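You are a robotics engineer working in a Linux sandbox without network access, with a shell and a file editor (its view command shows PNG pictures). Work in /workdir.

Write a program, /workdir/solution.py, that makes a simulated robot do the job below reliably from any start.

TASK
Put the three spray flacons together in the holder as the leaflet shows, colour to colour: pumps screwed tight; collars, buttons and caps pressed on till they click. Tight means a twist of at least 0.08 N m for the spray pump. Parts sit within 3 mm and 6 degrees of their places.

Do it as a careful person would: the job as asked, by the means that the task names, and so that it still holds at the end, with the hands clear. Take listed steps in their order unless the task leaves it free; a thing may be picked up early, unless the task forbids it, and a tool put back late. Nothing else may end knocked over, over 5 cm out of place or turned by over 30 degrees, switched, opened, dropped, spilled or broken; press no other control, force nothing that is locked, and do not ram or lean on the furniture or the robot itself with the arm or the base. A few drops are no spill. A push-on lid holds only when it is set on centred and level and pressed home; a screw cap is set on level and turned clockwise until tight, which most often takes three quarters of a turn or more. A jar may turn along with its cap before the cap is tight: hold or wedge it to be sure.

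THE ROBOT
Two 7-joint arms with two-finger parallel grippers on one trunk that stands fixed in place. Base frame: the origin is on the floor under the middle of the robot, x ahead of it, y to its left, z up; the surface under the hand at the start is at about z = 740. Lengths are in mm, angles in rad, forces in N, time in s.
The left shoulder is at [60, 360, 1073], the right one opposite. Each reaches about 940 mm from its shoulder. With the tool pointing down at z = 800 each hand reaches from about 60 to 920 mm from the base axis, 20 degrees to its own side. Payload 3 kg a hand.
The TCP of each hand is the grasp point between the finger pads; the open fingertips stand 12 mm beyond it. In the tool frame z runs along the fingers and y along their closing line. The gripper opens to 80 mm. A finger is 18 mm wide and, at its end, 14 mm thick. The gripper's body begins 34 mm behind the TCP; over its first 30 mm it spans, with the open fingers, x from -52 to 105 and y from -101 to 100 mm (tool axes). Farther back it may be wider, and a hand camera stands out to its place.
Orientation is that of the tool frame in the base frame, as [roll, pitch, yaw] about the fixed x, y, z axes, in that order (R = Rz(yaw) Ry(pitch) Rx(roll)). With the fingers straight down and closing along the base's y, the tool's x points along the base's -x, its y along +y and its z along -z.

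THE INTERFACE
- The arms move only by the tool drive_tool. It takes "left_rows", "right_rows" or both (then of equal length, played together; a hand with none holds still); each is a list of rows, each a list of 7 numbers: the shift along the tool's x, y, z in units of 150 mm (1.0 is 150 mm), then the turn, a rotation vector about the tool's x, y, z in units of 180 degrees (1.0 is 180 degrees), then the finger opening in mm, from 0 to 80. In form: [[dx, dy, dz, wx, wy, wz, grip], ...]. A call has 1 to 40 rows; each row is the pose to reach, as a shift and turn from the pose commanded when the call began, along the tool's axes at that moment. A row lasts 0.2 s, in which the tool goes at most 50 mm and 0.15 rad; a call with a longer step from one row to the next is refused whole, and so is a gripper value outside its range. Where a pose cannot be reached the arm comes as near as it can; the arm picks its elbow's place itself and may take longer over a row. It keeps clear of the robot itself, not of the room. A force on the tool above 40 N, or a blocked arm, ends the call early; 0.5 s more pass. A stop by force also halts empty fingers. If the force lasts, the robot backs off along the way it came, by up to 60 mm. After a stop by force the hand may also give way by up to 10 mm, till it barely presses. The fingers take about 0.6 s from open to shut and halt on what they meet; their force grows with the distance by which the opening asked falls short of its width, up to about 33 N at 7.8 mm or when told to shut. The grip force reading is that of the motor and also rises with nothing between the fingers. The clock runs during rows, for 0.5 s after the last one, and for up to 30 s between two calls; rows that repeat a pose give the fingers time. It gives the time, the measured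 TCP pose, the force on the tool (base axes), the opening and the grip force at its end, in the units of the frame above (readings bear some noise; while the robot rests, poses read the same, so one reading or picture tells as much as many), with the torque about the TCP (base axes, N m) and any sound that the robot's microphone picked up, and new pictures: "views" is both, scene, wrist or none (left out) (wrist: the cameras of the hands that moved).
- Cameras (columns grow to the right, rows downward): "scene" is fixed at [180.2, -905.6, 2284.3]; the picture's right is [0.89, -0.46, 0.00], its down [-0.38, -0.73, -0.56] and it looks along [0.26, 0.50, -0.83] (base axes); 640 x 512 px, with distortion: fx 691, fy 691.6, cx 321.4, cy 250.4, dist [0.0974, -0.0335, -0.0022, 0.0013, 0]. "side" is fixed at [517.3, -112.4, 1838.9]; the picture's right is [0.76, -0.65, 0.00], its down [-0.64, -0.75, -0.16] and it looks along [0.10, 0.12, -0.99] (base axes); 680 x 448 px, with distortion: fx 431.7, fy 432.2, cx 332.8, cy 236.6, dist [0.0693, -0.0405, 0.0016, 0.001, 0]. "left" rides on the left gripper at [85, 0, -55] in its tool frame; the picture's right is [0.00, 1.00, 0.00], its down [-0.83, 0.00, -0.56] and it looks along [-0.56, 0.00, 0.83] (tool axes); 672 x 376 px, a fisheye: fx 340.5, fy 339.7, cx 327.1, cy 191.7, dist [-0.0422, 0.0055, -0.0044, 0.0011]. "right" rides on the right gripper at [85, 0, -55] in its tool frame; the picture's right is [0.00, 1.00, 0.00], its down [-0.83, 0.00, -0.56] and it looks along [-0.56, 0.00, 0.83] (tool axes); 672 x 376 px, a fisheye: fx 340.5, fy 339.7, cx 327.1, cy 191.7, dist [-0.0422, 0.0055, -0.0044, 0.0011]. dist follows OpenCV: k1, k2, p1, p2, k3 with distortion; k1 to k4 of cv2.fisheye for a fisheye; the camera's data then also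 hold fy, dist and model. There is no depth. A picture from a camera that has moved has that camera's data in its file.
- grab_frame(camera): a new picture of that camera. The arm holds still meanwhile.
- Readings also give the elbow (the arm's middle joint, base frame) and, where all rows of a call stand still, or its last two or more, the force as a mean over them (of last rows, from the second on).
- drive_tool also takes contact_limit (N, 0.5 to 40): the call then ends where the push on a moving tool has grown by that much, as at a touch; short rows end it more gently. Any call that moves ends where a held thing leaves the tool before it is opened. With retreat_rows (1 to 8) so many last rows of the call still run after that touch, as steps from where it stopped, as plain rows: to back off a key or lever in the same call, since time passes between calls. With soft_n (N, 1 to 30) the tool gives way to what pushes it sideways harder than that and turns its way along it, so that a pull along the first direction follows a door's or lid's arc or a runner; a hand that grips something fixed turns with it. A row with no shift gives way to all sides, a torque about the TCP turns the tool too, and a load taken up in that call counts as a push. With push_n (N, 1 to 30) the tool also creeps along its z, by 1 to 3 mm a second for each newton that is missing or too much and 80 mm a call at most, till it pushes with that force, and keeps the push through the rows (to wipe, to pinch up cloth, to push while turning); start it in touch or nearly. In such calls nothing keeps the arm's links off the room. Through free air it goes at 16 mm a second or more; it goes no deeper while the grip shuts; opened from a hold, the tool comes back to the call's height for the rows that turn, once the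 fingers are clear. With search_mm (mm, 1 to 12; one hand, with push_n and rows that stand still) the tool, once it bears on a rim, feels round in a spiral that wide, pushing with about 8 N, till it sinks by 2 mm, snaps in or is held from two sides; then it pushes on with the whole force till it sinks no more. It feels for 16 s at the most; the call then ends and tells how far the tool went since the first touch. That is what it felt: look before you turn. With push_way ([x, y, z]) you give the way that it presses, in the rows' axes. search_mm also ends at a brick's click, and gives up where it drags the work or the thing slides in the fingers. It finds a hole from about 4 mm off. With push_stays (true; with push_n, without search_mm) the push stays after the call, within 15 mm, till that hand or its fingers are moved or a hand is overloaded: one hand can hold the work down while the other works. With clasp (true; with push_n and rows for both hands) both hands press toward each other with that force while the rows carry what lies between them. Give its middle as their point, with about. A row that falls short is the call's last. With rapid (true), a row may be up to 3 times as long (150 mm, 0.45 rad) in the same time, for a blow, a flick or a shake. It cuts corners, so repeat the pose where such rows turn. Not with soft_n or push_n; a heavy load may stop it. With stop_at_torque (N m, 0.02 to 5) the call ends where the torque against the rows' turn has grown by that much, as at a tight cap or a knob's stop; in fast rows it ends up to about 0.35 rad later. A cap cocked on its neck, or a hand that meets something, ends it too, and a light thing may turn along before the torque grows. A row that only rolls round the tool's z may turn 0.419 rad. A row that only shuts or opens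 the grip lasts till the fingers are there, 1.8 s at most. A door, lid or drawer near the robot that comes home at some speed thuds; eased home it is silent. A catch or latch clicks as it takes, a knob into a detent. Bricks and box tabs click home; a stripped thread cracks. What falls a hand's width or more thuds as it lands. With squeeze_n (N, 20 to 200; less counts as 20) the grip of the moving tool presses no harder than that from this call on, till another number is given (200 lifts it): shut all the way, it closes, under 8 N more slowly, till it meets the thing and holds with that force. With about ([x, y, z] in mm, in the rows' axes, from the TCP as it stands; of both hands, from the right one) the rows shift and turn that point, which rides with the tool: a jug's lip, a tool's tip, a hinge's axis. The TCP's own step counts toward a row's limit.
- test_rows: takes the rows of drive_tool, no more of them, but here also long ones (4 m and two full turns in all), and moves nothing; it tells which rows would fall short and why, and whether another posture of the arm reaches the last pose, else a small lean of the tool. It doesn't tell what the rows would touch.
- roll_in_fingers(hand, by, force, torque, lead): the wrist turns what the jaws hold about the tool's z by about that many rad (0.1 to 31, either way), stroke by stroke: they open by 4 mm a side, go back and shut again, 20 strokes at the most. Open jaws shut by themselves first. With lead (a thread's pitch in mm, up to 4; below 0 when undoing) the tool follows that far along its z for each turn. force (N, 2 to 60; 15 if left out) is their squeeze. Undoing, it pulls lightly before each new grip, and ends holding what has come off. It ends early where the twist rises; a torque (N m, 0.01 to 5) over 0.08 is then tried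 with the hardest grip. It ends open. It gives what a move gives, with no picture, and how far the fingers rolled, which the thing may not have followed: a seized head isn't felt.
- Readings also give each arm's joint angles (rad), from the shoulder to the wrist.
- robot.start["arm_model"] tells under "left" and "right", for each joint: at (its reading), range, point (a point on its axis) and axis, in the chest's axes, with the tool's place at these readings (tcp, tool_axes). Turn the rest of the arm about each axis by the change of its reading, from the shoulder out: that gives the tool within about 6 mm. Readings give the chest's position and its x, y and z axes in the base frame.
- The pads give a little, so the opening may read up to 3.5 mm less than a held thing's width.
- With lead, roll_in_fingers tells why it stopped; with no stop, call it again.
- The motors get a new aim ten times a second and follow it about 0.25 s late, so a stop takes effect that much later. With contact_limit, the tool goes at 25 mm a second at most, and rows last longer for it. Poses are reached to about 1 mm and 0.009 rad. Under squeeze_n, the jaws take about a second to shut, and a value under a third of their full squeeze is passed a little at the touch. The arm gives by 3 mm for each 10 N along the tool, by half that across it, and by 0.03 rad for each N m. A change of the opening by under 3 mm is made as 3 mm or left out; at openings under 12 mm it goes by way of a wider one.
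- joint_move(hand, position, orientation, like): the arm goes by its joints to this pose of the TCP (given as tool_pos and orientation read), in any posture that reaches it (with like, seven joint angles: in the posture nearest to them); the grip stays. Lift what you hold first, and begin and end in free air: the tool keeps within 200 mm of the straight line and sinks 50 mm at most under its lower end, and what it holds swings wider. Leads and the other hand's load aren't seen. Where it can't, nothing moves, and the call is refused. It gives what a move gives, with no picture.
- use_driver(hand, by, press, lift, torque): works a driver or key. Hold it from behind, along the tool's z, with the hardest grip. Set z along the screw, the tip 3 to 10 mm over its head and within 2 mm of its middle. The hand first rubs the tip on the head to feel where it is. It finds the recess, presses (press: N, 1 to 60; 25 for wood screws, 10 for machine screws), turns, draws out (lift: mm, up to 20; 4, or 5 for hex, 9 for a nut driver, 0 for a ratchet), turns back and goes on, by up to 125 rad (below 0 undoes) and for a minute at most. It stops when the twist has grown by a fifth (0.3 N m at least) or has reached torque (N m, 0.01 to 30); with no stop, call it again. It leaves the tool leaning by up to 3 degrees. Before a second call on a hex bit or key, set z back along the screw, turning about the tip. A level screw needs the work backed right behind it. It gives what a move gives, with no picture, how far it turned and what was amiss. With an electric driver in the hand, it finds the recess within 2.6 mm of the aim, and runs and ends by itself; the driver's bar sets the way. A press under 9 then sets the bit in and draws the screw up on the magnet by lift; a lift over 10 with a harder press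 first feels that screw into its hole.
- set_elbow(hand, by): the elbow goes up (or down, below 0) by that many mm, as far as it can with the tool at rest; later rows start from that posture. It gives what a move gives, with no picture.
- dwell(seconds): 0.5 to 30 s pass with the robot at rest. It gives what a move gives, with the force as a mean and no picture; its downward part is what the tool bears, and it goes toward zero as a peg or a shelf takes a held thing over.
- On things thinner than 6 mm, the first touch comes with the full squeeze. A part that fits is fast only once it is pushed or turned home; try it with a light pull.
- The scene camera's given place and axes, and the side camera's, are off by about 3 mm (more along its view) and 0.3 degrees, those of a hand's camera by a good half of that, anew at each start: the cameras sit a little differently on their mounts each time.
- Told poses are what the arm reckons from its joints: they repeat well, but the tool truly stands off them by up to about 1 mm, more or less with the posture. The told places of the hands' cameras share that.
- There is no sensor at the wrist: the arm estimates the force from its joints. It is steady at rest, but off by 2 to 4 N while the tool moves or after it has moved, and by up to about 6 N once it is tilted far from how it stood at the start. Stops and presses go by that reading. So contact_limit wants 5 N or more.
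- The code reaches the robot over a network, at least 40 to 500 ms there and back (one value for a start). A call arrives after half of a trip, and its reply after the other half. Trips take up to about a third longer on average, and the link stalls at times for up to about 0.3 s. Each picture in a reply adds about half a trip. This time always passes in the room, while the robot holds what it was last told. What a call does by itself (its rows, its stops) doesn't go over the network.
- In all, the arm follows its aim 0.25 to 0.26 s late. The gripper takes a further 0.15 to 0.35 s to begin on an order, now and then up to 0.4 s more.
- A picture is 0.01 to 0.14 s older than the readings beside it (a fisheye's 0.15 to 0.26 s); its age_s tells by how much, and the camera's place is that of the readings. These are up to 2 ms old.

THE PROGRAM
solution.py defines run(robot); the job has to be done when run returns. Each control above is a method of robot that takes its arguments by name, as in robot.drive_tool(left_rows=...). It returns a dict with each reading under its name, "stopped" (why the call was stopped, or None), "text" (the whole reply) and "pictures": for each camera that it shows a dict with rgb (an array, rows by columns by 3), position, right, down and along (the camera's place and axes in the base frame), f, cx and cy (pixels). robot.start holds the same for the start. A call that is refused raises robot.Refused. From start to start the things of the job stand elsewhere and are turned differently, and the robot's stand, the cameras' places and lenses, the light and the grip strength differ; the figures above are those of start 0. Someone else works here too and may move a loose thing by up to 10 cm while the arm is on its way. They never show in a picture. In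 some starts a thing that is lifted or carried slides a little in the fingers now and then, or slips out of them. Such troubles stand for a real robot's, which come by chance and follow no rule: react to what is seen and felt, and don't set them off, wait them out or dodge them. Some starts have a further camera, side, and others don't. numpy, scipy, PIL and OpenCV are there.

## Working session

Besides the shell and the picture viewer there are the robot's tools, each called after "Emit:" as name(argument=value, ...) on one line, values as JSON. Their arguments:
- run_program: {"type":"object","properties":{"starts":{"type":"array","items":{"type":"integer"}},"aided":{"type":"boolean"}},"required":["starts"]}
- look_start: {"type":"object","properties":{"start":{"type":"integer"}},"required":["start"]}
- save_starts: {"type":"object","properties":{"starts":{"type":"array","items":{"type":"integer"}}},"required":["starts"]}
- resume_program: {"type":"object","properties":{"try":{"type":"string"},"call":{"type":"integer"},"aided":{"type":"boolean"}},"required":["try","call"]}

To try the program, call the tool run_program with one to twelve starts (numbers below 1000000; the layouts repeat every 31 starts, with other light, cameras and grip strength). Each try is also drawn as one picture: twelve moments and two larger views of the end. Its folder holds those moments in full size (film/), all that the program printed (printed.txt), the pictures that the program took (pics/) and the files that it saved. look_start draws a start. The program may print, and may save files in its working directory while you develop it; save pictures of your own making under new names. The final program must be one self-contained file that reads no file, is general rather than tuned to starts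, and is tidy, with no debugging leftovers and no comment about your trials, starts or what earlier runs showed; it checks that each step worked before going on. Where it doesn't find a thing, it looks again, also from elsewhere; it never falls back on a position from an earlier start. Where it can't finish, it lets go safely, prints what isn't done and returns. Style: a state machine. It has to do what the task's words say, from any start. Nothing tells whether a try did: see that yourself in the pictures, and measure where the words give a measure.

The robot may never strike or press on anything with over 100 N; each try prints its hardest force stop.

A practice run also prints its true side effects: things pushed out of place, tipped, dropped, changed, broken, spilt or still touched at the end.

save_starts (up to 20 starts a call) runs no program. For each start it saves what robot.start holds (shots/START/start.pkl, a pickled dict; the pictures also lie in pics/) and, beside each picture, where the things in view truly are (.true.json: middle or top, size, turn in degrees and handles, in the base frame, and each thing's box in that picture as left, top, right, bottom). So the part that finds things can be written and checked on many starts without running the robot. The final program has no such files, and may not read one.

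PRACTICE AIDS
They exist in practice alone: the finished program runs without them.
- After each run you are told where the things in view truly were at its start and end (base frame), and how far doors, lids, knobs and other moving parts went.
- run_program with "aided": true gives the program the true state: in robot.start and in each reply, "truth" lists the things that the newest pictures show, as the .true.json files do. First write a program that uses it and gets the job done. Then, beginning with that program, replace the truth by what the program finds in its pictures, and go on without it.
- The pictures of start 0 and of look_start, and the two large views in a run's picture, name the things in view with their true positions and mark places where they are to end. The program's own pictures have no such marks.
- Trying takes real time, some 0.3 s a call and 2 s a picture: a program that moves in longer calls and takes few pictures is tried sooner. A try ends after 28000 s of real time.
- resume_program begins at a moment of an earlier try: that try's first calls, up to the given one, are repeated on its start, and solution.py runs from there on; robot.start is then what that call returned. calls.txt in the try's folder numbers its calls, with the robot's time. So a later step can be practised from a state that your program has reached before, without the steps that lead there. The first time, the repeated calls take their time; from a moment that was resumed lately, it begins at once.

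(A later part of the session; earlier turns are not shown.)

```bash
cd /workdir && cat src/30_things.py src/40_vision.py
```

```text
# ---------------------------------------------------------------- things

@dataclass(eq=False)
class Solid:
    """A box or an upright cylinder in a thing's own frame."""
    size: tuple
    middle: tuple = (0, 0, 0)
    round: bool = False
    paint: str = ''                 # what its outline is told by: a colour, 'own' or '' for none
    bevel: float = 0.0

    def __post_init__(self):
        self.half, self.middle = np.array(self.size) / 2, np.array(self.middle, float)
        if self.round:
            radius, height = self.half[0], self.half[2]
            cuts = [(self.bevel, 0), (0, self.bevel)] if self.bevel else [(0, 0)]
            corners = [ring(radius - a, end * (height - b)) for a, b in cuts for end in (-1, 1)]
        else:
            bulges = self.bevel * unit(grid(*[(0, 1)] * 3)[1:]) if self.bevel else [0]
            corners = [grid(*[(-h, h) for h in self.half - self.bevel + bulge]) for bulge in bulges]
        self.corners = np.vstack(corners) + self.middle


def box(x, y, low, high, at=(0, 0), **options):
    return Solid((x, y, high - low), (*at, (low + high) / 2), **options)


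def cylinder(width, low, high, **options):
    return box(width, width, low, high, round=True, **options)


@dataclass(eq=False)
class Thing:
    name: str
    colour: str
    solids: list
    centre: np.ndarray
    axes: np.ndarray
    score: float = 0.0              # how well the last pictures bore its outline out, from 0 to 1
    certainty: float = 0.0          # the evidence that its open end is where its axes say

    def __str__(self):
        return f'{self.colour} {self.name}'

    @property
    def axis(self):
        return self.axes[:, 2]

    def placed(self, points):
        return self.centre + points @ self.axes.T

    def local(self, points):
        return (points - self.centre) @ self.axes

    def corners(self):
        return self.placed(np.vstack([solid.corners for solid in self.solids]))


def solids_of(things):
    return [(thing, solid) for thing in things for solid in thing.solids]


@dataclass
class Kind:
    """A kind of part. Its z is up as it is mounted; its origin is the middle of the first solid, the one gripped."""
    colour: str                     # '' if it has the colour of its pocket
    solids: list
    seat: float                     # the height of that middle when the part is home
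    entry: float                    # how far above that it meets the rim that it has to pass
    perch: float = 0.0              # how far above that it rests until it is pressed or screwed home
    mouth: float = 0.0              # how wide the opening at its lower end is
    push: float = 0.0               # the force with which it is pressed


COLOURS = ('red', 'green', 'blue')
KINDS = {       # in the leaflet's order
    'flacon': Kind('', [box(46, 30, -32, 32, paint='own', bevel=4.5), cylinder(14, 32, 43, paint='own')],
                   seat=778, entry=20),
    'pump': Kind('white', [cylinder(19.6, -6.5, 6.5, paint='own', bevel=0.6), cylinder(10, 6.5, 9.5, paint='own'),
                           cylinder(4, 9.5, 16.5, paint='own'), cylinder(7, -19, -6.5),
                           cylinder(3, -61.5, -19, paint='own')],
                 seat=818, entry=9.5, perch=5.5),
    'collar': Kind('gold', [cylinder(23.8, -8, 8, paint='own', bevel=0.5)],
                   seat=818, entry=14, perch=3, mouth=20, push=28),
    'button': Kind('black', [cylinder(12.6, -6.75, 6.75, paint='own', bevel=0.5)],
                   seat=836, entry=5, perch=2, mouth=7, push=13),
    'cap': Kind('', [cylinder(30.2, -19, 19, paint='own', bevel=0.8)],
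                seat=829, entry=16, perch=3, mouth=25, push=24),
}
PITCH = 3.0

POCKETS = {colour: (x, 5.0) for colour, x in zip(COLOURS, (-75.0, 0.0, 75.0))}
PATCHES = {colour: box(40, 15, 26, 26, at=(x, -23.5), paint=colour) for colour, (x, _) in POCKETS.items()}
HOLDER = [box(230, 72, 0, 26, paint='white'), *PATCHES.values()]
TRAY = [box(280, 260, 0, 6), *(box(280, 4.5, 0, 9.5, at=(0, y)) for y in (-128, 128)),
        *(box(4.5, 260, 0, 9.5, at=(x, 0)) for x in (-138, 138))]
RACK, RACK_HOLES = [box(190, 32, 0, 66)], (-70.0, 0.0, 70.0)
LEAFLET = [box(290 - 2 * x, 430, 0, (x + 10) / np.tan(25 * DEG), at=(145, 0)) for x in range(0, 136, 10)]

OPEN_PADS = [box(14.6, 10.8, -6.4, 10.4, at=(0, side * 44.85), paint='own') for side in (-1, 1)]
FINGER_FLANKS = grid(np.arange(-5, 6), (-56, -55, -54, 54, 55, 56), [-13])
PALM = box(64, 204, -100, -34)
HAND_BODY = [PALM, box(24, 100, -100, -38, at=(-42, 0)), box(74, 44, -85, -46, at=(67, 0)),
             box(164, 164, -140, -105), box(110, 110, -250, -140)]


def fingers(opening):
    """Their solids in the tool's frame."""
    return [box(width, thickness, low, high, at=(0, side * (opening / 2 + out + thickness / 2)))
            for width, thickness, out, low, high in ((18, 15, -0.5, -7, 12), (20, 18, 7, -16, -5), (22, 16, 12, -34, -14))
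            for side in (-1, 1)]


def colour_of(name, pocket):
    return KINDS[name].colour or pocket


def part(name, colour, centre, axes):
    return Thing(name, colour, KINDS[name].solids, np.array(centre, float), axes)


def standing(name, colour, solids, x, y, yaw):
    """Something that has its origin on the table."""
    return Thing(name, colour, solids, np.array([x, y, TABLE]), turn(yaw * UP))


def attitudes(name):
    """The ways in which a part may stand (first) and lie, each as its axes at several yaws."""
    side = turn([0, (99 if name == 'pump' else 90) * DEG, 0])
    yaws = turn(np.arange(0, 360, 40)[:, None] * DEG * UP)
    if name == 'flacon':
        return [yaws, yaws @ side, yaws @ side @ turn(90 * DEG * UP)]
    return [yaws[:1], yaws @ side]


def resting(name, colour, x, y, axes, support):
    """A part that rests with its gripped solid on something of that height."""
    return part(name, colour, [x, y, support - (KINDS[name].solids[0].corners @ axes[2]).min()], axes)


def squared(thing):
    """The part without the slight lean that a fit leaves; a round one with its y level."""
    if abs(thing.axis[2]) > np.cos(9 * DEG):
        axes = turn(bearing(thing.axes[:, 0]) * UP)
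        return replace(thing, axes=axes * [1, np.sign(thing.axis[2]), np.sign(thing.axis[2])])
    if thing.solids[0].round:
        level = unit(np.cross(UP, thing.axis))
        return replace(thing, axes=np.c_[np.cross(level, thing.axis), level, thing.axis])
    return thing
# ---------------------------------------------------------------- pictures

class View:
    """A hand camera's picture, with the camera's place and what of the hand is in the way."""

    def __init__(self, picture, origin, axes, gains=1.0, screens=()):
        self.origin, self.axes, self.screens = origin, axes, screens
        self.focal = np.array([picture['f'], picture['fy']])
        self.middle = np.array([picture['cx'], picture['cy']])
        self.lens = np.r_[picture['dist'][:4][::-1], 1.0]
        self.rgb = (picture['rgb'] * gains).astype(np.float32)
        self.size = np.array(self.rgb.shape[1::-1])
        self.fields = {}

    def pixels(self, points):
        local = (points - self.origin) @ self.axes
        aside = np.linalg.norm(local[..., :2], axis=-1, keepdims=True) + 1e-9
        angle = np.minimum(np.arctan2(aside, local[..., 2:]), 1.4)
        return self.middle + self.focal * local[..., :2] / aside * angle * np.polyval(self.lens, angle ** 2)

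    def frames(self, pixels, margin=3):
        inside = np.all((pixels > margin) & (pixels < self.size - 1 - margin), axis=-1)
        return inside & (np.linalg.norm(pixels - self.middle, axis=-1) < 335 - margin)

    def field(self, colour):
        """An image that is higher on things of that colour than round them, by 1 where it is plain."""
        if colour not in self.fields:
            smooth = cv2.GaussianBlur(self.rgb, (0, 0), 0.8)
            total = smooth.sum(-1) + 12
            r, g, b = np.moveaxis(smooth, -1, 0) / total
            tint = np.maximum(np.maximum(r, g), b) - np.minimum(np.minimum(r, g), b)
            if colour == 'black':
                image = -np.log(total) / 0.4
            elif colour == 'white':
                image = np.log(total) / 0.3 - tint / 0.2
            elif colour == 'pale':
                image = np.clip((0.07 - tint) / 0.03, 0, 1)
            elif colour == 'grey':
                image = np.clip((0.032 - g + (r + b) / 2) / 0.03, 0, 1)
            else:
                excess = {'red': r - np.maximum(g, b) - np.maximum(g - b, 0), 'green': g - np.maximum(r, b),
                          'blue': b - np.maximum(r, g), 'gold': np.minimum(r, g) - b - 0.04}[colour]
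                image = np.clip((excess - 0.045) / 0.06, 0, 1)
            self.fields[colour] = image
        return self.fields[colour]

    def shows(self, points, things=(), margin=3):
        return self.frames(self.pixels(points), margin) & ~Screens([*things, *self.screens]).cut(self.origin, points)

    def brightness(self, points):
        return np.log(np.median(sample(self.rgb, self.pixels(points)[None]).sum(-1)) + 10)

    def outline(self, thing, solid, spacing=4.0):
        """Points round the silhouette of one of a thing's solids, and their outward normals in the picture."""
        corners = thing.placed(solid.corners)
        nearest = solid.middle + np.clip(thing.local(self.origin) - solid.middle, -solid.half, solid.half)
        rays, toward = unit(corners - self.origin), unit(thing.placed(nearest) - self.origin)
        across = unit(np.cross(self.axes[:, 1], toward))
        flat = rays @ np.c_[across, np.cross(toward, across)] / np.maximum(rays @ toward, 1e-3)[:, None]
        hull = cv2.convexHull(np.float32(1000 * flat), returnPoints=False)[:, 0]
        hull = np.r_[hull, hull[0]]
        run = np.r_[0, np.cumsum(np.linalg.norm(np.diff(rays[hull], axis=0), axis=1))] * self.focal[0] + 1e-9
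        count = int(np.clip(run[-1] / spacing, 20, 140))
        marks = (np.arange(count) + 0.5) * run[-1] / count + np.array([[0.0], [-0.7], [0.7]])
        points = np.stack([np.interp(marks % run[-1], run, column) for column in corners[hull].T], -1)
        before, after = self.pixels(points[1:])
        return points[0], unit(after - before)[:, ::-1] * [1, -1]

    def unhidden(self, things):
        """An image that is 1 where neither the hand nor these things cover the picture."""
        mask = np.zeros(self.rgb.shape[:2], np.uint8)
        for thing, solid in solids_of([*self.screens, *things]):
            cv2.fillPoly(mask, [np.int32(np.round(self.pixels(self.outline(thing, solid)[0])))], 1)
        return np.float32(1 - cv2.dilate(mask, np.ones((5, 5), np.uint8)))

    def edges(self, pixels, normals, colour, reach):
        """How far out along each normal the colour ends, and how plainly."""
        steps = np.arange(-reach - 2, reach + 2.01, 0.5)
        spots = pixels[:, None] + steps[:, None] * normals[:, None]
        beside = normals[:, None, ::-1] * [1, -1]
        rgb = sum(sample(self.rgb, spots + side * beside) for side in (-1, 0, 1))
        slope = np.linalg.norm(rgb[:, 6:-2] - rgb[:, 2:-6], axis=-1)
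        level = sample(self.field(colour), spots)
        contrast = level[:, :-8] - level[:, 8:]
        if colour == 'white':       # in shade it may be darker than what is behind it
            contrast = np.maximum(contrast, -0.8 * contrast * sample(self.field('pale'), spots[:, :-8]))
        contrast = np.clip(contrast, 0, 1)
        steps, each = steps[4:-4], np.arange(len(pixels))
        merit = np.sqrt(slope) * contrast * np.exp(-0.5 * (steps / reach) ** 2)
        best = np.clip(merit.argmax(1), 1, len(steps) - 2)
        for _ in range(2):
            best = np.clip(best + slope[each[:, None], best[:, None] + [-1, 0, 1]].argmax(1) - 1, 1, len(steps) - 2)
        low, peak, high = (slope[each, best + k] for k in (-1, 0, 1))
        nudge = np.clip((high - low) / np.maximum(2 * peak - low - high, 1e-3) / 2, -1, 1)
        return steps[best] + nudge / 2, contrast[each, best]


def sample(image, pixels):
    pixels = np.float32(pixels)
    return cv2.remap(image, pixels[..., 0], pixels[..., 1], cv2.INTER_LINEAR, borderMode=cv2.BORDER_REPLICATE)


class Screens:
    """The solids of some things, set out for asking which lines of sight they cut."""

    def __init__(self, things):
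        pairs = solids_of(things)
        self.middles = np.reshape([thing.placed(solid.middle) for thing, solid in pairs], (-1, 3))
        self.axes = np.reshape([thing.axes for thing, _ in pairs], (-1, 3, 3))
        self.halves = np.reshape([solid.half for _, solid in pairs], (-1, 1, 3))
        self.round = np.array([solid.round for _, solid in pairs], bool)[:, None]

    def cut(self, origin, points, beyond=-1.5):
        """Whether a solid lies on the line from the origin to each point, or that far beyond it."""
        start = (origin - self.middles)[:, None] @ self.axes
        way = unit(points - origin) @ self.axes + 1e-9
        ends = np.sort(np.stack([(side * self.halves - start) / way for side in (-1, 1)]), axis=0)
        enter, leave = ends[0].max(-1), ends[1].min(-1)
        slope = dot(way[..., :2], way[..., :2])
        nearest = -dot(start[..., :2], way[..., :2]) / slope
        slack = nearest ** 2 - (dot(start[..., :2], start[..., :2]) - self.halves[..., 0] ** 2) / slope
        chord = np.sign(slack) * np.sqrt(np.abs(slack))
        enter = np.where(self.round, np.maximum(enter, nearest - chord), enter)
        leave = np.where(self.round, np.minimum(leave, nearest + chord), leave)
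        return np.any((enter < leave) & (leave > 0) & (enter < np.linalg.norm(points - origin, axis=1) + beyond), axis=0)


def outline_gaps(thing, view, screens, reach):
    """Along the thing's visible outline: the points, px per mm across it, the gaps to the edges seen, their weights."""
    found, itself = [np.zeros((0, 8))], Screens([thing])
    for solid in thing.solids:
        if not solid.paint:
            continue
        points, normals = view.outline(thing, solid)
        pixels = view.pixels(points)
        beyond = [[-np.inf if other is solid else np.inf if other.paint == solid.paint else -1.5] for other in thing.solids]
        seen = view.frames(pixels) & ~screens.cut(view.origin, points) & ~itself.cut(view.origin, points, beyond)
        if seen.any():
            points, normals, pixels = points[seen], normals[seen], pixels[seen]
            gaps, weights = view.edges(pixels, normals, thing.colour if solid.paint == 'own' else solid.paint, reach)
            rates = dot(view.pixels(points[:, None] + np.eye(3) / 10) - pixels[:, None], normals[:, None]) * 10
            found.append(np.c_[points, rates, gaps, weights])
    return np.vstack(found)


def fitted(thing, views, play, others=(), reaches=(8, 4, 2, 2), frame=np.eye(3)):
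    """The thing, shifted and turned until its outline lies on the edges in the views.

    play tells how far off it may be: three shifts and three turns, in the axes of frame.
    """
    screens = [Screens([*others, *view.screens]) for view in views]
    play, total = np.array(play, float), np.zeros(6)
    for reach in reaches:
        found = np.vstack([outline_gaps(thing, view, screen, reach) for view, screen in zip(views, screens)])
        if len(found) < 8:
            return replace(thing, score=0.0)
        points, rates, gaps, weights = found[:, :3], found[:, 3:6], found[:, 6], found[:, 7]
        effect = np.c_[rates @ frame, np.cross(points - thing.centre, rates) @ frame] * play
        step = np.zeros(6)
        for tolerance in reach * np.array([0.8, 0.5, 0.35, 0.3]):
            trust = weights / (1 + ((gaps - effect @ step) / tolerance) ** 2) ** 2 / tolerance ** 2 / 4
            step = np.linalg.solve(effect.T * trust @ effect + np.eye(6), effect.T * trust @ gaps - total)
        total += step
        thing = replace(thing, centre=thing.centre + frame @ (step * play)[:3],
                        axes=turn(frame @ (step * play)[3:]) @ thing.axes)
    return replace(thing, score=np.mean(weights * np.exp(-((gaps - effect @ step) / 1.5) ** 2)))


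def measured_in_hand(held, views):
    """A held part, in the tool's frame, as the hand's camera shows it. The pads let it slide and turn between them."""
    seen = fitted(held, views, [1.0, 0.3, 1.0, 0.005, 0.04, 0.005], reaches=(6, 3, 2, 2))
    if seen.score < 0.6:
        guesses = [replace(held, centre=held.centre + shift, axes=turn([0, lean, 0]) @ held.axes)
                   for shift in grid((-4, 0, 4), [0], (0, 5)) for lean in (-0.25, 0, 0.25)]
        slid = [fitted(guess, views[:1], [3, 0.3, 3, 0.005, 0.15, 0.005], reaches=(12, 6, 3, 2)) for guess in guesses]
        slid = fitted(max(slid, key=lambda thing: thing.score), views, [2, 0.3, 2, 0.005, 0.1, 0.005], reaches=(3, 2, 2))
        seen = slid if slid.score > seen.score + 0.1 else seen
    if seen.score < 0.25:
        raise Trouble(f'the {held} does not lie in the fingers as it should')
    return seen


def mouth_evidence(thing, views, others):
    """Above 0 if the views show the part's dark open end where its axes say, below 0 if at the other end."""
    mouth, (radius, _, half) = KINDS[thing.name].mouth / 2, thing.solids[0].half
    evidence = 0.0
    for view, end in product(views, (-1, 1)):
        sight = thing.local(view.origin) - end * half * UP
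        facing, rim = end * unit(sight)[2], thing.placed(ring((radius + mouth) / 2, end * half))
        if mouth and facing > 0.3 and view.shows(rim, others).all():
            inside = view.brightness(thing.placed(np.vstack([ring(share * mouth, end * half) for share in (0.6, 0.8)])))
            depth = view.brightness(rim) - inside - 0.2
            if abs(thing.axis[2]) < 0.7:
                side = ring(radius, 0.0)
                depth = (depth + view.brightness(thing.placed(side[side @ sight > 0])) - inside - 1.2) / 2
            evidence -= end * np.clip(depth, -0.5, 0.5) * (facing - 0.25) * (150 / np.linalg.norm(sight)) ** 2
    return evidence


@dataclass
class Shot:
    """A picture as it came, and the hand's readings at the time."""
    picture: dict
    place: np.ndarray
    axes: np.ndarray
    width: float
    load: tuple = ()

    def camera_axes(self):
        """In the tool's frame."""
        return self.axes.T @ np.array([self.picture[key] for key in ('right', 'down', 'along')]).T


class Eye:
    """A hand camera. Its true seat and its colour cast are found from the open fingers in its pictures."""

    def __init__(self, shots):
        self.offset = np.mean([shot.picture['position'] - shot.place - shot.axes @ CAMERA for shot in shots], axis=0)
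        told = Rotation.from_matrix([shot.camera_axes() for shot in shots]).mean().as_matrix()
        views = [View(shot.picture, CAMERA, told) for shot in shots]
        pads = Thing('pads', 'black', OPEN_PADS, np.zeros(3), np.eye(3))
        pads = fitted(pads, views, [3, 3, 3, 0.003, 0.003, 0.003], reaches=(16, 10, 6, 3, 2))
        if pads.score < 0.3:
            raise Trouble('a hand camera does not show its fingers')
        self.origin, self.twist, self.axes = pads.local(CAMERA), pads.axes.T, pads.axes.T @ told
        flanks = pads.placed(FINGER_FLANKS)
        grey = np.median([sample(view.rgb, view.pixels(flanks)[None]) for view in views], axis=(0, 1, 2))
        self.gains = grey.mean() / grey

    def view(self, shot):
        """The shot in the base frame."""
        hand = Thing('hand', '', [*fingers(shot.width), PALM], shot.place, shot.axes)
        origin = shot.picture['position'] - self.offset + shot.axes @ (self.origin - CAMERA)
        return View(shot.picture, origin, shot.axes @ self.twist @ shot.camera_axes(), self.gains, [hand, *shot.load])

    def close_view(self, shot):
        """The shot in the tool's frame, for what the hand holds."""
        hand = Thing('hand', '', [*fingers(shot.width), PALM], np.zeros(3), np.eye(3))
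        return View(shot.picture, self.origin, self.axes, self.gains, [hand])
```

```bash
cd /workdir && cat src/50_survey.py src/55_world.py
```

```text
# ---------------------------------------------------------------- finding things

CELL = 2.5
MAP_X, MAP_Y = np.arange(380, 1120, CELL), np.arange(-760, 760, CELL)


class Overhead:
    """Maps of the table from above, each the mean over several views of one colour at one height."""

    def __init__(self, views):
        self.views, self.pixels = views, {}

    def map(self, colour, height, hidden=(), blank=None):
        if height not in self.pixels:
            points = grid(MAP_X, MAP_Y, [height]).reshape(len(MAP_X), len(MAP_Y), 3)
            self.pixels[height] = [(np.float32(pixels), view.frames(pixels))
                                   for view in self.views for pixels in [view.pixels(points)]]
        total, count = 0, 0
        for view, (pixels, framed) in zip(self.views, self.pixels[height]):
            seen = framed * sample(view.unhidden(hidden), pixels)
            total, count = total + seen * sample(view.field(colour), pixels), count + seen
        mean = total / (count + 1e-6)
        return np.float32(np.where(count > 1.5, mean, np.median(mean[count > 1.5]) if blank is None else blank))


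def footprints(things, shape, corner, cell, margin=0.0):
    """A map of how high the things reach over the table, each widened by the margin."""
    heights = np.zeros(shape, np.float32)
    blocks = [thing.placed(solid.corners) for thing, solid in solids_of(things)]
    for block in sorted(blocks, key=lambda block: block[:, 2].max()):
        hull = cv2.convexHull(np.int32((block[:, :2] - corner)[:, ::-1] / cell * 16))
        top = float(block[:, 2].max() - TABLE)
        cv2.fillConvexPoly(heights, hull, top, shift=4)
        if margin:
            cv2.polylines(heights, [hull], True, top, int(round(2 * margin / cell)), shift=4)
    return heights


def covered(things, margin=0.0):
    return footprints(things, (len(MAP_X), len(MAP_Y)), (MAP_X[0], MAP_Y[0]), CELL, margin) > 0


def peaks(image, count, apart):
    """The highest points of a map, some way apart, as (x, y, value)."""
    image, found = image.copy(), []
    for _ in range(count):
        i, j = np.unravel_index(image.argmax(), image.shape)
        found.append((MAP_X[i], MAP_Y[j], image[i, j]))
        cv2.circle(image, (int(j), int(i)), int(apart / CELL), float(image.min()), -1)
    return found


def best_matches(layers, yaws, count=1):
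    """The best places for a pattern, as (x, y, yaw, value).

    A layer is a map and some solids: the map should be high under them and low round them.
    """
    totals = np.zeros((len(yaws), len(MAP_X), len(MAP_Y)), np.float32)
    for total, yaw in zip(totals, yaws):
        for image, solids in layers:
            pattern = standing('', '', solids, 0, 0, yaw)
            half = int(np.abs(pattern.corners()[:, :2]).max() / CELL) + 8
            inside, near = (footprints([pattern], (2 * half + 1,) * 2, -half * CELL, CELL, margin) > 0 for margin in (0, 15))
            near &= ~inside
            total += cv2.filter2D(image, -1, inside / inside.sum() - near / near.sum()) / len(layers)
    return [(x, y, yaws[totals[:, MAP_X == x, MAP_Y == y].argmax()], value) for x, y, value in peaks(totals.max(0), count, 200)]


def nearest(views, point, count=4):
    """The views that show a point best."""
    ranges = [np.linalg.norm(view.origin - point) + 1e3 * ~view.shows(point[None], margin=12)[0] for view in views]
    return [views[k] for k in np.argsort(ranges)[:count]]


def find_furniture(overhead):
    """What stays put (the leaflet, the trays and, last, the rack), and a map of where parts may lie."""
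    grey = overhead.map('grey', TABLE + 6, blank=0.5)
    green = cv2.morphologyEx(np.uint8(grey < 0.3), cv2.MORPH_OPEN, np.ones((5, 5), np.uint8))
    rim = cv2.convexHull(max(cv2.findContours(green, cv2.RETR_EXTERNAL, cv2.CHAIN_APPROX_SIMPLE)[0], key=cv2.contourArea))
    table = cv2.fillConvexPoly(np.zeros_like(green), rim, 1) > 0

    front = cv2.filter2D(grey * table, -1, np.r_[-np.ones(8), 0, np.ones(8)][:, None] / 8)
    (x, y, yaw, value), = best_matches([(np.maximum(front, 0), [box(10, 424, 0, 1)])], np.arange(-40, 41, 2) * DEG)
    if value < 0.3:
        raise Trouble('the leaflet is not to be seen')
    leaflet = standing('leaflet', '', LEAFLET, x, y, yaw)
    table = (cv2.erode(np.uint8(table), np.ones((3, 3), np.uint8)) > 0) & ~covered([leaflet])

    trays = []
    for x, y, yaw, value in best_matches([(grey * table, TRAY)], np.arange(-90, 90, 5) * DEG, 2):
        if value > 0.4:
            tray = standing('tray', 'grey', [box(280, 260, 0, 9, paint='own')], x, y, yaw)
            trays.append(replace(fitted(tray, overhead.views, [5, 5, 0, 0, 0, 0.05]), solids=TRAY))
    heads = blobs(overhead.map('white', TABLE + 75), 20) * covered(trays)
    holes = [box(10, 10, 0, 1, at=(x, 0)) for x in RACK_HOLES]
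    (x, y, yaw, value), = best_matches([(heads, holes)], np.arange(0, 180, 2) * DEG)
    if value < 0.15:
        raise Trouble('the rack of pumps is not to be seen')
    return [leaflet, *trays, standing('rack', '', RACK, x, y, yaw)], table


def blobs(image, size):
    return cv2.GaussianBlur(image, (0, 0), size / 4 / CELL) - cv2.GaussianBlur(image, (0, 0), size / CELL)
# ---------------------------------------------------------------- what is known of the table

MAP_HEIGHTS = {'flacon': (66, 30), 'pump': (14,), 'collar': (13,), 'button': (10,), 'cap': (20,)}
PLAINLY, BARELY = 0.5, 0.36         # scores from which a thing counts as seen
UPRIGHT = 0.12                      # the evidence that it takes to believe that a part stands on its head


class World:
    """The furniture, the holder with what is mounted in it, and the loose parts."""

    def __init__(self):
        self.furniture, self.table, self.holder = [], None, None
        self.mounted = {pocket: [] for pocket in COLOURS}
        self.loose = []

    def pocket(self, pocket):
        """The point on the table under its middle."""
        return self.holder.placed(np.r_[POCKETS[pocket], 0])

    def stack(self, pocket):
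        """What is mounted in one pocket, as one thing with its origin on the table."""
        solids = [replace(solid, middle=solid.middle + (KINDS[name].seat - TABLE) * UP,
                          paint=solid.paint and colour_of(name, pocket))
                  for name in self.mounted[pocket] for solid in KINDS[name].solids if solid.middle[2] >= 0]
        return Thing('stack', pocket, solids, self.pocket(pocket), self.holder.axes)

    def next_part(self, pocket, base=None):
        """The part that a pocket takes next, in its place there."""
        name, base = list(KINDS)[len(self.mounted[pocket])], base or self.stack(pocket)
        return part(name, colour_of(name, pocket), base.centre + (KINDS[name].seat - TABLE) * UP, base.axes)

    def fixed(self):
        return [*self.furniture, self.holder, *map(self.stack, COLOURS)] if self.holder else self.furniture

    def things(self, without=None):
        return [*self.fixed(), *(thing for thing in self.loose if thing is not without)]

    def support(self, x, y):
        """The height of whatever a loose part would rest on there."""
        return TABLE + float(footprints([*self.furniture, self.holder], (1, 1), (x, y), 1.0)[0, 0])

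    def settled(self, thing):
        """A loose part, put at the very height at which it has to rest if it was seen close to that."""
        rested = resting(thing.name, thing.colour, *thing.centre[:2], thing.axes, self.support(*thing.centre[:2]))
        return replace(thing, centre=rested.centre) if abs(rested.centre[2] - thing.centre[2]) < 5 else thing

    def missing(self):
        """The parts, as (name, colour), that are neither mounted nor known to lie anywhere."""
        due = [(name, colour_of(name, pocket)) for name in KINDS for pocket in COLOURS if name not in self.mounted[pocket]]
        for thing in self.loose:
            due.remove((thing.name, thing.colour))
        return due

    def swap(self, old, new=None):
        self.loose = [thing for thing in self.loose if thing is not old] + [new] * bool(new)

    def fit_holder(self, holder, views, play=5.0):
        """The holder, placed by its own outline and by the flacons in it."""
        flacons = [replace(solid, middle=solid.middle + np.r_[POCKETS[pocket], 0])
                   for pocket in COLOURS if self.mounted[pocket] for solid in self.stack(pocket).solids[:1]]
        whole = fitted(replace(holder, solids=HOLDER + flacons), views, [play, play, 1, 0, 0, play / 100], self.loose)
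        return replace(whole, solids=HOLDER)

    def find_holder(self, overhead):
        layers = [(overhead.map(pocket, TABLE + 68), [box(46, 30, 0, 1, at=POCKETS[pocket])]) if self.mounted[pocket]
                  else (overhead.map(pocket, TABLE + 26), [PATCHES[pocket]]) for pocket in COLOURS]
        matches = best_matches([(image * self.table, solids) for image, solids in layers], np.arange(0, 360, 5) * DEG, 2)
        guesses = [standing('holder', '', HOLDER, x, y, yaw) for x, y, yaw, _ in matches] + [self.holder] * bool(self.holder)
        guesses = [self.fit_holder(guess, nearest(overhead.views, guess.centre)) for guess in guesses]
        best = max(guesses, key=lambda guess: guess.score)
        if best.score < BARELY:
            raise Trouble('the holder is not to be seen')
        self.holder = best

    def fit_part(self, guess, views, known=None, play=4.0, reaches=(6, 3, 2)):
        """The part fitted to the views, and turned end for end if they say so."""
        others = self.things(known)
        thing = fitted(guess, views, [play, play, play, 0.06, 0.06, 0.25], others, reaches)
        before = known.certainty * np.round(known.axis @ thing.axis) if known else 0.0
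        evidence = (before or UPRIGHT * np.round(thing.axis[2])) + mouth_evidence(thing, views, others)
        return replace(thing, axes=thing.axes * [1, -1, -1] if evidence < 0 else thing.axes, certainty=abs(evidence))

    def find_part(self, name, colour, x, y, views, known=None):
        """The part, in whichever attitude best explains what the views show near a place."""
        support = self.support(x, y)
        views, others = nearest(views, np.array([x, y, support + 10])), self.things(known)
        guesses = []
        for turns in attitudes(name):
            rough = [fitted(resting(name, colour, x, y, axes, support), views[:3], [5, 5, 2, 0, 0, 0.25], others, (7, 3))
                     for axes in turns]
            guesses.append(max(rough, key=lambda guess: guess.score))
        return max((self.fit_part(guess, views, known, 2.0) for guess in guesses), key=lambda thing: thing.score)

    def find_again(self, known, views):
        """A known part, measured anew; None if it is no longer there."""
        best = self.fit_part(known, views, known, reaches=(10, 6, 3, 2, 2))
        if best.score < 0.6 or known.name == 'button':
            other = self.find_part(known.name, known.colour, *known.centre[:2], views, known)
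            best = max(best, other, key=lambda thing: thing.score)
        return squared(best) if best.score > BARELY else None

    def likely_places(self, name, colour):
        """Such a part in the rack or on a stack, where the maps would not show it."""
        places = [self.next_part(pocket) for pocket in COLOURS if len(self.mounted[pocket]) < len(KINDS)]
        places = [replace(place, centre=place.centre + KINDS[name].perch * UP) for place in places
                  if (place.name, place.colour) == (name, colour)]
        rack = self.furniture[-1]
        holes = [rack.placed(np.array([x, 0, RACK[0].size[2]])) for x in RACK_HOLES if name == 'pump']
        return places + [resting(name, colour, x, y, np.eye(3), z) for x, y, z in holes]

    def candidates(self, name, colour, overhead):
        for place in self.likely_places(name, colour):
            yield self.fit_part(place, nearest(overhead.views, place.centre), play=3.0)
        alike = [thing for thing in self.things() if thing.colour == colour or thing.name == 'holder']
        size = min(KINDS[name].solids[0].size[:2])
        for height in MAP_HEIGHTS[name]:
            for x, y, _ in peaks(blobs(overhead.map(colour, TABLE + height, alike), size) * self.table, 5, max(size, 15)):
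                yield self.find_part(name, colour, x, y, overhead.views)

    def find_missing(self, overhead):
        for sought in dict.fromkeys(self.missing()):
            def take(thing):
                apart = all(np.linalg.norm(thing.centre - other.centre) > 10 for other in self.loose)
                if apart and sought in self.missing():
                    self.loose.append(squared(thing))

            doubtful = []
            for thing in self.candidates(*sought, overhead):
                if thing.score > PLAINLY:
                    take(thing)
                elif thing.score > BARELY:
                    doubtful.append(thing)
                if sought not in self.missing():
                    break
            for thing in sorted(doubtful, key=lambda thing: -thing.score):
                take(thing)

    def update(self, views):
        """Bring everything up to date from views of the whole table."""
        overhead = Overhead(views)
        if not self.furniture:
            self.furniture, self.table = find_furniture(overhead)
        self.find_holder(overhead)
        again = [self.fit_part(thing, nearest(views, thing.centre), thing, 2.0) for thing in self.loose]
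        self.loose = [squared(thing) for thing in again if thing.score > PLAINLY]
        self.find_missing(overhead)
```

```bash
cd /workdir && cat src/60_planning.py
```

```text
# ---------------------------------------------------------------- planning

JAW_PLAY = 9.0                      # how much wider than a part the jaws open round it
MAX_TILT = 64 * DEG
REGRIP = 4.0                        # what a further carry costs
DROP = 2.5                          # how far over the table the fingers may have to let a part go
CLOSE, NEAR, WIDE = 1.5, 6.0, 16.0  # the margins by which things are widened in the relief


def skin(solids, spacing):
    """Points on those faces of the hand's boxes that can look down."""
    points = []
    for solid in solids:
        xs, ys, zs = (np.linspace(-half, half, int(np.ceil(2 * half / spacing)) + 1) for half in solid.half)
        points.append(np.vstack([grid(xs, ys, zs[-1:]), grid(xs[[0, -1]], ys, zs[:-1])]) + solid.middle)
    return np.vstack(points)


BODY_POINTS = np.vstack([skin([replace(solid, size=(*solid.size[:2], 36), middle=solid.middle + (solid.half[2] - 18) * UP)
                               for solid in HAND_BODY[:3]], 12), skin(HAND_BODY[3:], 42)])
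WRIST_POINTS = np.vstack([ring(70, -30, 10), ring(40, -65, 6), -75 * UP])
FINGERTIPS = grid((-9, 9), [0], [12])


def finger_points(opening):
    solids = fingers(opening)
    return np.vstack([skin(solids[:2], 5), skin(solids[2:], 11)])


class Relief:
    """How high the things stand over the table, for asking how near a hand comes to them from above."""
    CORNER, SHAPE = np.array([200, -1000]), np.array([1100, 2000])

    def __init__(self, things):
        self.maps = {margin: TABLE + footprints(things, self.SHAPE, self.CORNER, 1.0, margin) for margin in (CLOSE, NEAR, WIDE)}
        self.top = max(thing.corners()[:, 2].max() for thing in things if thing.solids and thing.name != 'leaflet')

    def heights(self, margin, x, y):
        rows, columns = (np.clip(np.int32(value + 0.5 - corner), 0, size - 1)
                         for value, corner, size in zip((x, y), self.CORNER, self.SHAPE))
        return self.maps[margin][rows, columns]

    def gaps(self, poses, points, *margins):
        """For each margin and pose, the least height of these points of the hand over what is under them."""
        gaps, points = [np.zeros((len(margins), 0))], np.float32(points.T)
        for start in range(0, len(poses), 300):
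            some = poses[start:start + 300]
            x, y, z = np.moveaxis(np.float32(tool_axes(some)) @ points + np.float32(some[:, :3, None]), 1, 0)
            gaps.append([(z - self.heights(margin, x, y)).min(1) for margin in margins])
        return np.hstack(gaps)

    def wrist_gaps(self, arm, poses):
        x, y, z = (arm.posture(poses)[0][:, None] + WRIST_POINTS).T
        return (z - self.heights(WIDE, x, y)).min(0)

    def crowding(self, arm, poses, opening, slack=0.0):
        """0 where the hand has plenty of room at work, more where it has little, infinite where it has none."""
        costs = np.full(len(poses), np.inf)
        close, near = self.gaps(poses, finger_points(opening), CLOSE, NEAR)
        fits = close > 0.6 - slack
        body, wide = self.gaps(poses[fits], BODY_POINTS, NEAR, WIDE)
        cost = 0.6 * np.clip(1 - near[fits] / 2, 0, 1) + 0.5 * np.clip(1 - wide / 12, 0, 2)
        costs[fits] = np.where((body > 3 - slack) & (self.wrist_gaps(arm, poses[fits]) > 5), cost, np.inf)
        return costs

    def headroom(self, arm, poses, load):
        """How far the hand and its load are over everything round them."""
        points = np.vstack([finger_points(arm.width), BODY_POINTS, load])
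        return np.minimum(self.gaps(poses, points, WIDE)[0], self.wrist_gaps(arm, poses))

    def raised(self, arm, pose, load, room=6.0):
        """The pose, lifted as far as is needed to have that headroom."""
        return shifted(pose, max(room - self.headroom(arm, pose[None], load)[0], 0) * UP)

    def route(self, arm, goal, load):
        """Poses that lead up, across and down to the goal. A long way goes over the height of every part."""
        start, goal = arm.pose, arm.unwound(goal)
        far = np.linalg.norm(goal[:2] - start[:2]) > 100
        lowest = np.vstack([FINGERTIPS, grid((-54, 104), [0], [-38]), load])
        across = between(start, goal)
        share = np.linspace(0, 1, len(across))
        inward = -np.sin(np.pi * share)[:, None] ** 2 * heading(bearing(across[:, :3] - arm.shoulder))
        for rise, bow, haste in product(range(0, 240, 8), (0, 70), (1, 3, 9)):
            level = shifted(across, bow * inward)
            level[:, 2], level[:, 4] = max(start[2], goal[2]) + rise, start[4] * (1 - share) ** haste + goal[4] * share ** haste
            level = arm.drawn_in(densely(level))
            if not np.isfinite(arm.strain(level[1:], leeway=0.16)).all():
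                continue
            if far and (level[:, 2:3] + tool_axes(level)[:, 2] @ lowest.T).min() < self.top + 10:
                continue
            if self.headroom(arm, level, load).min() > 5:
                return np.vstack([arm.drawn_in(between(start, np.r_[start[:2], level[0, 2:]]))[1:], level,
                                  arm.drawn_in(between(np.r_[goal[:2], level[-1, 2:]], goal))[:-1], goal])
        raise Trouble(f'the {arm.name} hand finds no free way')


@dataclass
class Grips:
    """Ways to hold a part: the tool's axes and place in the part's frame, the part's width, and how poor the hold is."""
    axes: np.ndarray
    places: np.ndarray
    widths: np.ndarray
    costs: np.ndarray

    def __getitem__(self, which):
        return Grips(self.axes[which], self.places[which], self.widths[which], self.costs[which])


def grip_costs(kind, axes, places):
    """A hold is good if much of the part's side lies on the pads, and infinite if next to none does."""
    half = kind.solids[0].half[2]
    side = (np.linspace(-half, half, 41)[:, None] * UP - places[:, None]) @ axes
    overlap = 2 * half * np.mean((np.abs(side[..., 0]) < 8.5) & (side[..., 2] > -6.5) & (side[..., 2] < 11.5), axis=1)
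    rear = ((np.vstack([solid.corners for solid in kind.solids]) - places[:, None]) @ axes)[..., 2].min(1)
    costs = (np.maximum(min(1.5 * half, 15) - overlap, 0) / 3) ** 2 + (np.linalg.norm(places[:, :2], axis=1) / 6) ** 2
    return np.where((overlap > 4) & (rear > -27), costs, np.inf)


@cache
def grips_for(name):
    """Grips across the part at every tilt; and, for one that lies in a tight spot, along it or askew."""
    kind = KINDS[name]
    solid, (radius, _, half) = kind.solids[0], kind.solids[0].half
    if solid.round:
        skews = {'pump': (), 'cap': (90,)}.get(name, (-60, -30, 30, 60, 90))
        twists = [(turn([skew * DEG, 0, 0]), 1.0 if skew == 90 else 4.0, (-108, -90, -72, 72, 90, 108)) for skew in skews]
    else:
        twists = [(turn(90 * DEG * UP), 1.0, range(-180, 180, 6))]
    sets = []
    for twist, extra, tilts in [(np.eye(3), 0.0, range(-180, 180, 6)), *twists]:
        for axes in tool_axes(np.array(tilts)[:, None] * DEG * np.eye(5)[4]):
            clear = max(np.max(FINGERTIPS @ axes[0] * np.sign(axes[0, 2])) + 0.7 - radius, 0) * -np.sign(axes[0, 2])
            places = grid(np.r_[-9:10:3, clear] if solid.round else [0], [0], np.arange(-half, half + 4, half / 5))
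            costs = grip_costs(kind, axes, places)
            count = np.sum(costs < 6)
            sets.append((np.tile(twist @ axes, (count, 1, 1)), places[costs < 6] @ twist.T,
                         np.full(count, np.ptp(solid.corners @ twist[:, 1])), costs[costs < 6] + extra))
    return Grips(*map(np.concatenate, zip(*sets)))


def stances(arm, relief, thing, grips, slack=0.0):
    """For each grip and each like turn of the part about its axis: the hand's pose, and how awkward that is."""
    count = 24 if thing.solids[0].round else 2
    frames = thing.axes @ turn(np.arange(count)[:, None] * 2 * np.pi / count * UP)
    level, down = (grips.axes[:, :, k] @ frames[:, 2].T for k in (1, 2))
    grip, spin = np.nonzero((np.abs(level) < 0.12) & (down < -np.cos(MAX_TILT)))
    poses, costs = np.zeros((*level.shape, 5)), np.full(level.shape, np.inf)
    places = thing.centre + (frames[spin] @ grips.places[grip, :, None])[..., 0]
    poses[grip, spin] = tool_pose(places, frames[spin] @ grips.axes[grip])
    costs[grip, spin] = arm.strain(poses[grip, spin]) + (poses[grip, spin, 4] / (50 * DEG)) ** 2
    for width in np.unique(grips.widths):
        some = np.isfinite(costs) & (grips.widths == width)[:, None]
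        costs[some] += relief.crowding(arm, poses[some], width + JAW_PLAY, slack)
    return poses, costs


def best_stances(arms, relief, thing, grips, bias=None):
    """For each arm and grip, the least awkward pose and its cost."""
    poses, costs = map(np.array, zip(*(stances(arm, relief, thing, grips) for arm in arms)))
    costs = costs + bias(poses) if bias else costs
    best = costs.argmin(-1)[..., None]
    return np.take_along_axis(poses, best[..., None], 2)[:, :, 0], np.take_along_axis(costs, best, 2)[..., 0]


def benches(world, thing):
    """The part as it could be put down on free spots that both arms reach, to be taken up in a better way."""
    heights = footprints(world.things(thing), world.table.shape, (MAP_X[0], MAP_Y[0]), CELL)
    flat = world.table & (heights < 7) & (cv2.morphologyEx(heights, cv2.MORPH_GRADIENT, np.ones((3, 3))) == 0)
    room, from_tall = (cv2.distanceTransform(np.uint8(mask), cv2.DIST_L2, 5) * CELL for mask in (flat, heights < 22))
    reach = np.hypot(MAP_X[:, None] - 60, np.abs(MAP_Y) + 360)
    merit = np.minimum(room, 50) * 3 + np.minimum(from_tall, 130) / 2 - np.maximum(reach - 700, 0) / 2
    needed = 62 if thing.name == 'pump' else 36 if thing.name == 'flacon' else 27
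    spots = [(x, y) for x, y, value in peaks(np.float32(np.where(room > needed, merit, -1e3)), 3, 110) if value > -1e3]
    ways = attitudes(thing.name)[thing.name == 'pump':1 if thing.axis[2] > 0.9 else None]
    return [resting(thing.name, thing.colour, x, y, axes, world.support(x, y))
            for x, y in spots for turns in ways for axes in turns]


def shortlist(name, grips, costs):
    """The grips worth trying at a bench: of each tilt, the best for each two places between which the part may go."""
    tips = grips.places[:, None] + FINGERTIPS @ grips.axes.transpose(0, 2, 1)
    for turns, drop in product(attitudes(name), (0, DROP)):
        ups = turns[0, 2] * np.array([[1, 1, 1], [-1, -1, 1]])
        floor = (KINDS[name].solids[0].corners @ ups[0]).min() - drop
        fits = ((tips @ ups.T).min(1) > floor + 0.65) & (grips.axes[..., 2] @ ups.T < -np.cos(MAX_TILT))
        costs = [*costs, np.where(fits.any(1), 0, np.inf)]
    chosen = []
    for total in (grips.costs + a + b for a, b in combinations(costs, 2)):
        order = np.argsort(total)[:np.isfinite(total).sum()]
        chosen.extend(order[np.unique(grips.axes[order], axis=0, return_index=True)[1]])
    return np.unique(np.int32(chosen))


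@dataclass
class Move:
    """One carry: which arm takes the part how, and where it puts it."""
    arm: Arm
    thing: Thing
    pick: np.ndarray
    width: float
    goal: Thing
    place: np.ndarray
    final: bool
    cost: float


def plan_move(arms, world, thing, seat, like=None):
    """The first carry on the easiest way of a part to its seat, close to a former plan if one is given; or None."""
    def bias(poses):
        change = (wrap(poses[..., 3] - like.pick[3]) / (60 * DEG)) ** 2 + ((poses[..., 4] - like.pick[4]) / (30 * DEG)) ** 2
        return np.where([[[arm is like.arm]] for arm in arms], np.minimum(change, 1.5), 1.5)

    relief, grips = Relief(world.things(thing)), grips_for(thing.name)
    settled = world.settled(thing)
    picks, pick_costs = best_stances(arms, relief, settled, grips, like and bias)
    goals, ends = [seat], [best_stances(arms, relief, seat, grips)]
    totals = np.array([ends[0][1] + grips.costs])
    if (pick_costs + totals).min() > REGRIP + 1.5 and np.isfinite(pick_costs.min()):
        few = shortlist(thing.name, grips, [*pick_costs, *ends[0][1]])
        grips, picks, pick_costs = grips[few], picks[:, few], pick_costs[:, few]
        goals += benches(world, thing)
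        ends = [best_stances(arms, relief, replace(goal, centre=goal.centre + DROP * (goal is not seat) * UP), grips) for goal in goals]
        arrivals = np.array([costs for _, costs in ends]) + grips.costs
        departures = np.array([best_stances(arms, relief, goal, grips)[1] for goal in goals])
        onward = np.r_[0, np.full(len(goals) - 1, np.inf)]
        for _ in range(3):
            totals = arrivals + onward[:, None, None]
            onward[1:] = (departures + totals.min(0)).min((1, 2))[1:] + REGRIP
    totals = totals + pick_costs
    end, arm, grip = np.unravel_index(totals.argmin(), totals.shape)
    if not np.isfinite(totals.min()):
        return None
    sag = np.clip(thing.centre - settled.centre, -1.5, 1.5)     # an arm stands a little off its told height
    return Move(arms[arm], replace(thing, centre=settled.centre + sag), shifted(picks[arm, grip], sag),
                grips.widths[grip], goals[end], ends[end][0][arm, grip], end == 0, totals.min())


def plan_stroke(arms, relief, pump):
    """The arm and the poses of the longest easy clockwise stroke on a seated pump."""
    grips = grips_for('pump')
    grips = grips[(grips.places[:, 0] == 0) & (grips.costs < 3)]
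    strokes = []
    for arm in arms:
        poses, costs = stances(arm, relief, pump, grips)
        costs = costs + 0.5 * (np.abs(poses[..., 4]) > DEG)     # an upright hand may turn faster
        for steps in (12, 9, 6, 4, 3):
            worst = np.max([np.roll(costs, step, axis=1) for step in range(steps + 1)], axis=0) + grips.costs[:, None]
            grip, spin = np.unravel_index(worst.argmin(), worst.shape)
            strokes.append((worst.min() + 12 / steps, arm, poses[grip, spin], steps * 15 * DEG))
    cost, arm, start, angle = min(strokes, key=lambda stroke: stroke[0])
    if not np.isfinite(cost):
        raise Trouble('no hand can turn the pump')
    return arm, start, angle


def plan_push(arms, world, thing, at_hand):
    """An arm and a pose in which its fingertips rest on top of a part."""
    others = [other for other in world.things() if np.linalg.norm(other.centre[:2] - thing.centre[:2]) > 20]
    tilts = np.arange(-30, 31, 6) * DEG
    top = thing.solids[0].half[2] + 12 * np.cos(tilts) + 9 * np.abs(np.sin(tilts))
    aside = 12 * np.sin(tilts) - 9 * np.sign(tilts) * np.cos(tilts) * (np.abs(tilts) > 0.01)
    grips = Grips(tool_axes(tilts[:, None] * np.eye(5)[4]), np.c_[-aside, 0 * top, top],
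                  np.full(len(tilts), thing.solids[0].size[1] / 2), (tilts / (20 * DEG)) ** 2)
    poses, costs = best_stances(arms, Relief(others), thing, grips)
    costs = costs + grips.costs + [[2.0 * (arm is not at_hand)] for arm in arms]
    arm, grip = np.unravel_index(costs.argmin(), costs.shape)
    if not np.isfinite(costs.min()):
        raise Trouble(f'no hand can reach the top of the {thing}')
    return arms[arm], poses[arm, grip]


def plan_inspection(arms, world, thing, end):
    """An arm and a pose from which its camera looks into that end of a lying part, or else into the other."""
    others = world.things(thing)
    relief, options = Relief(world.things()), []
    ends, aside, rise, distance = np.array(list(product((end, -end), np.arange(-50, 51, 25) * DEG,
                                                        np.arange(30, 61, 10) * DEG, (140, 180, 230)))).T
    poses = np.zeros((len(ends), 5))
    poses[:, 3], poses[:, 4] = bearing(-ends[:, None] * thing.axis) + aside, 56 * DEG - rise
    cameras = thing.centre + distance[:, None] * (np.sin(rise)[:, None] * UP - np.cos(rise)[:, None] * heading(poses[:, 3]))
    poses[:, :3] = cameras - tool_axes(poses) @ CAMERA
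    merit = (np.cos(aside) * np.cos(rise) - 0.25) * (150 / distance) * np.where(ends == end, 1, 0.6)
    merit[Screens(others).cut(thing.centre + 2 * UP, cameras)] = 0
    for arm in arms:
        free = relief.headroom(arm, poses, np.zeros((0, 3))) > 8
        values = np.where(free, merit - 0.08 * arm.strain(poses) - 0.05 * (arm.side * thing.centre[1] < 0), -np.inf)
        options.append((values.max(), arm, poses[values.argmax()]))
    value, arm, pose = max(options, key=lambda option: option[0])
    if not np.isfinite(value):
        raise Trouble(f'no camera can look into the {thing}')
    return arm, pose
```

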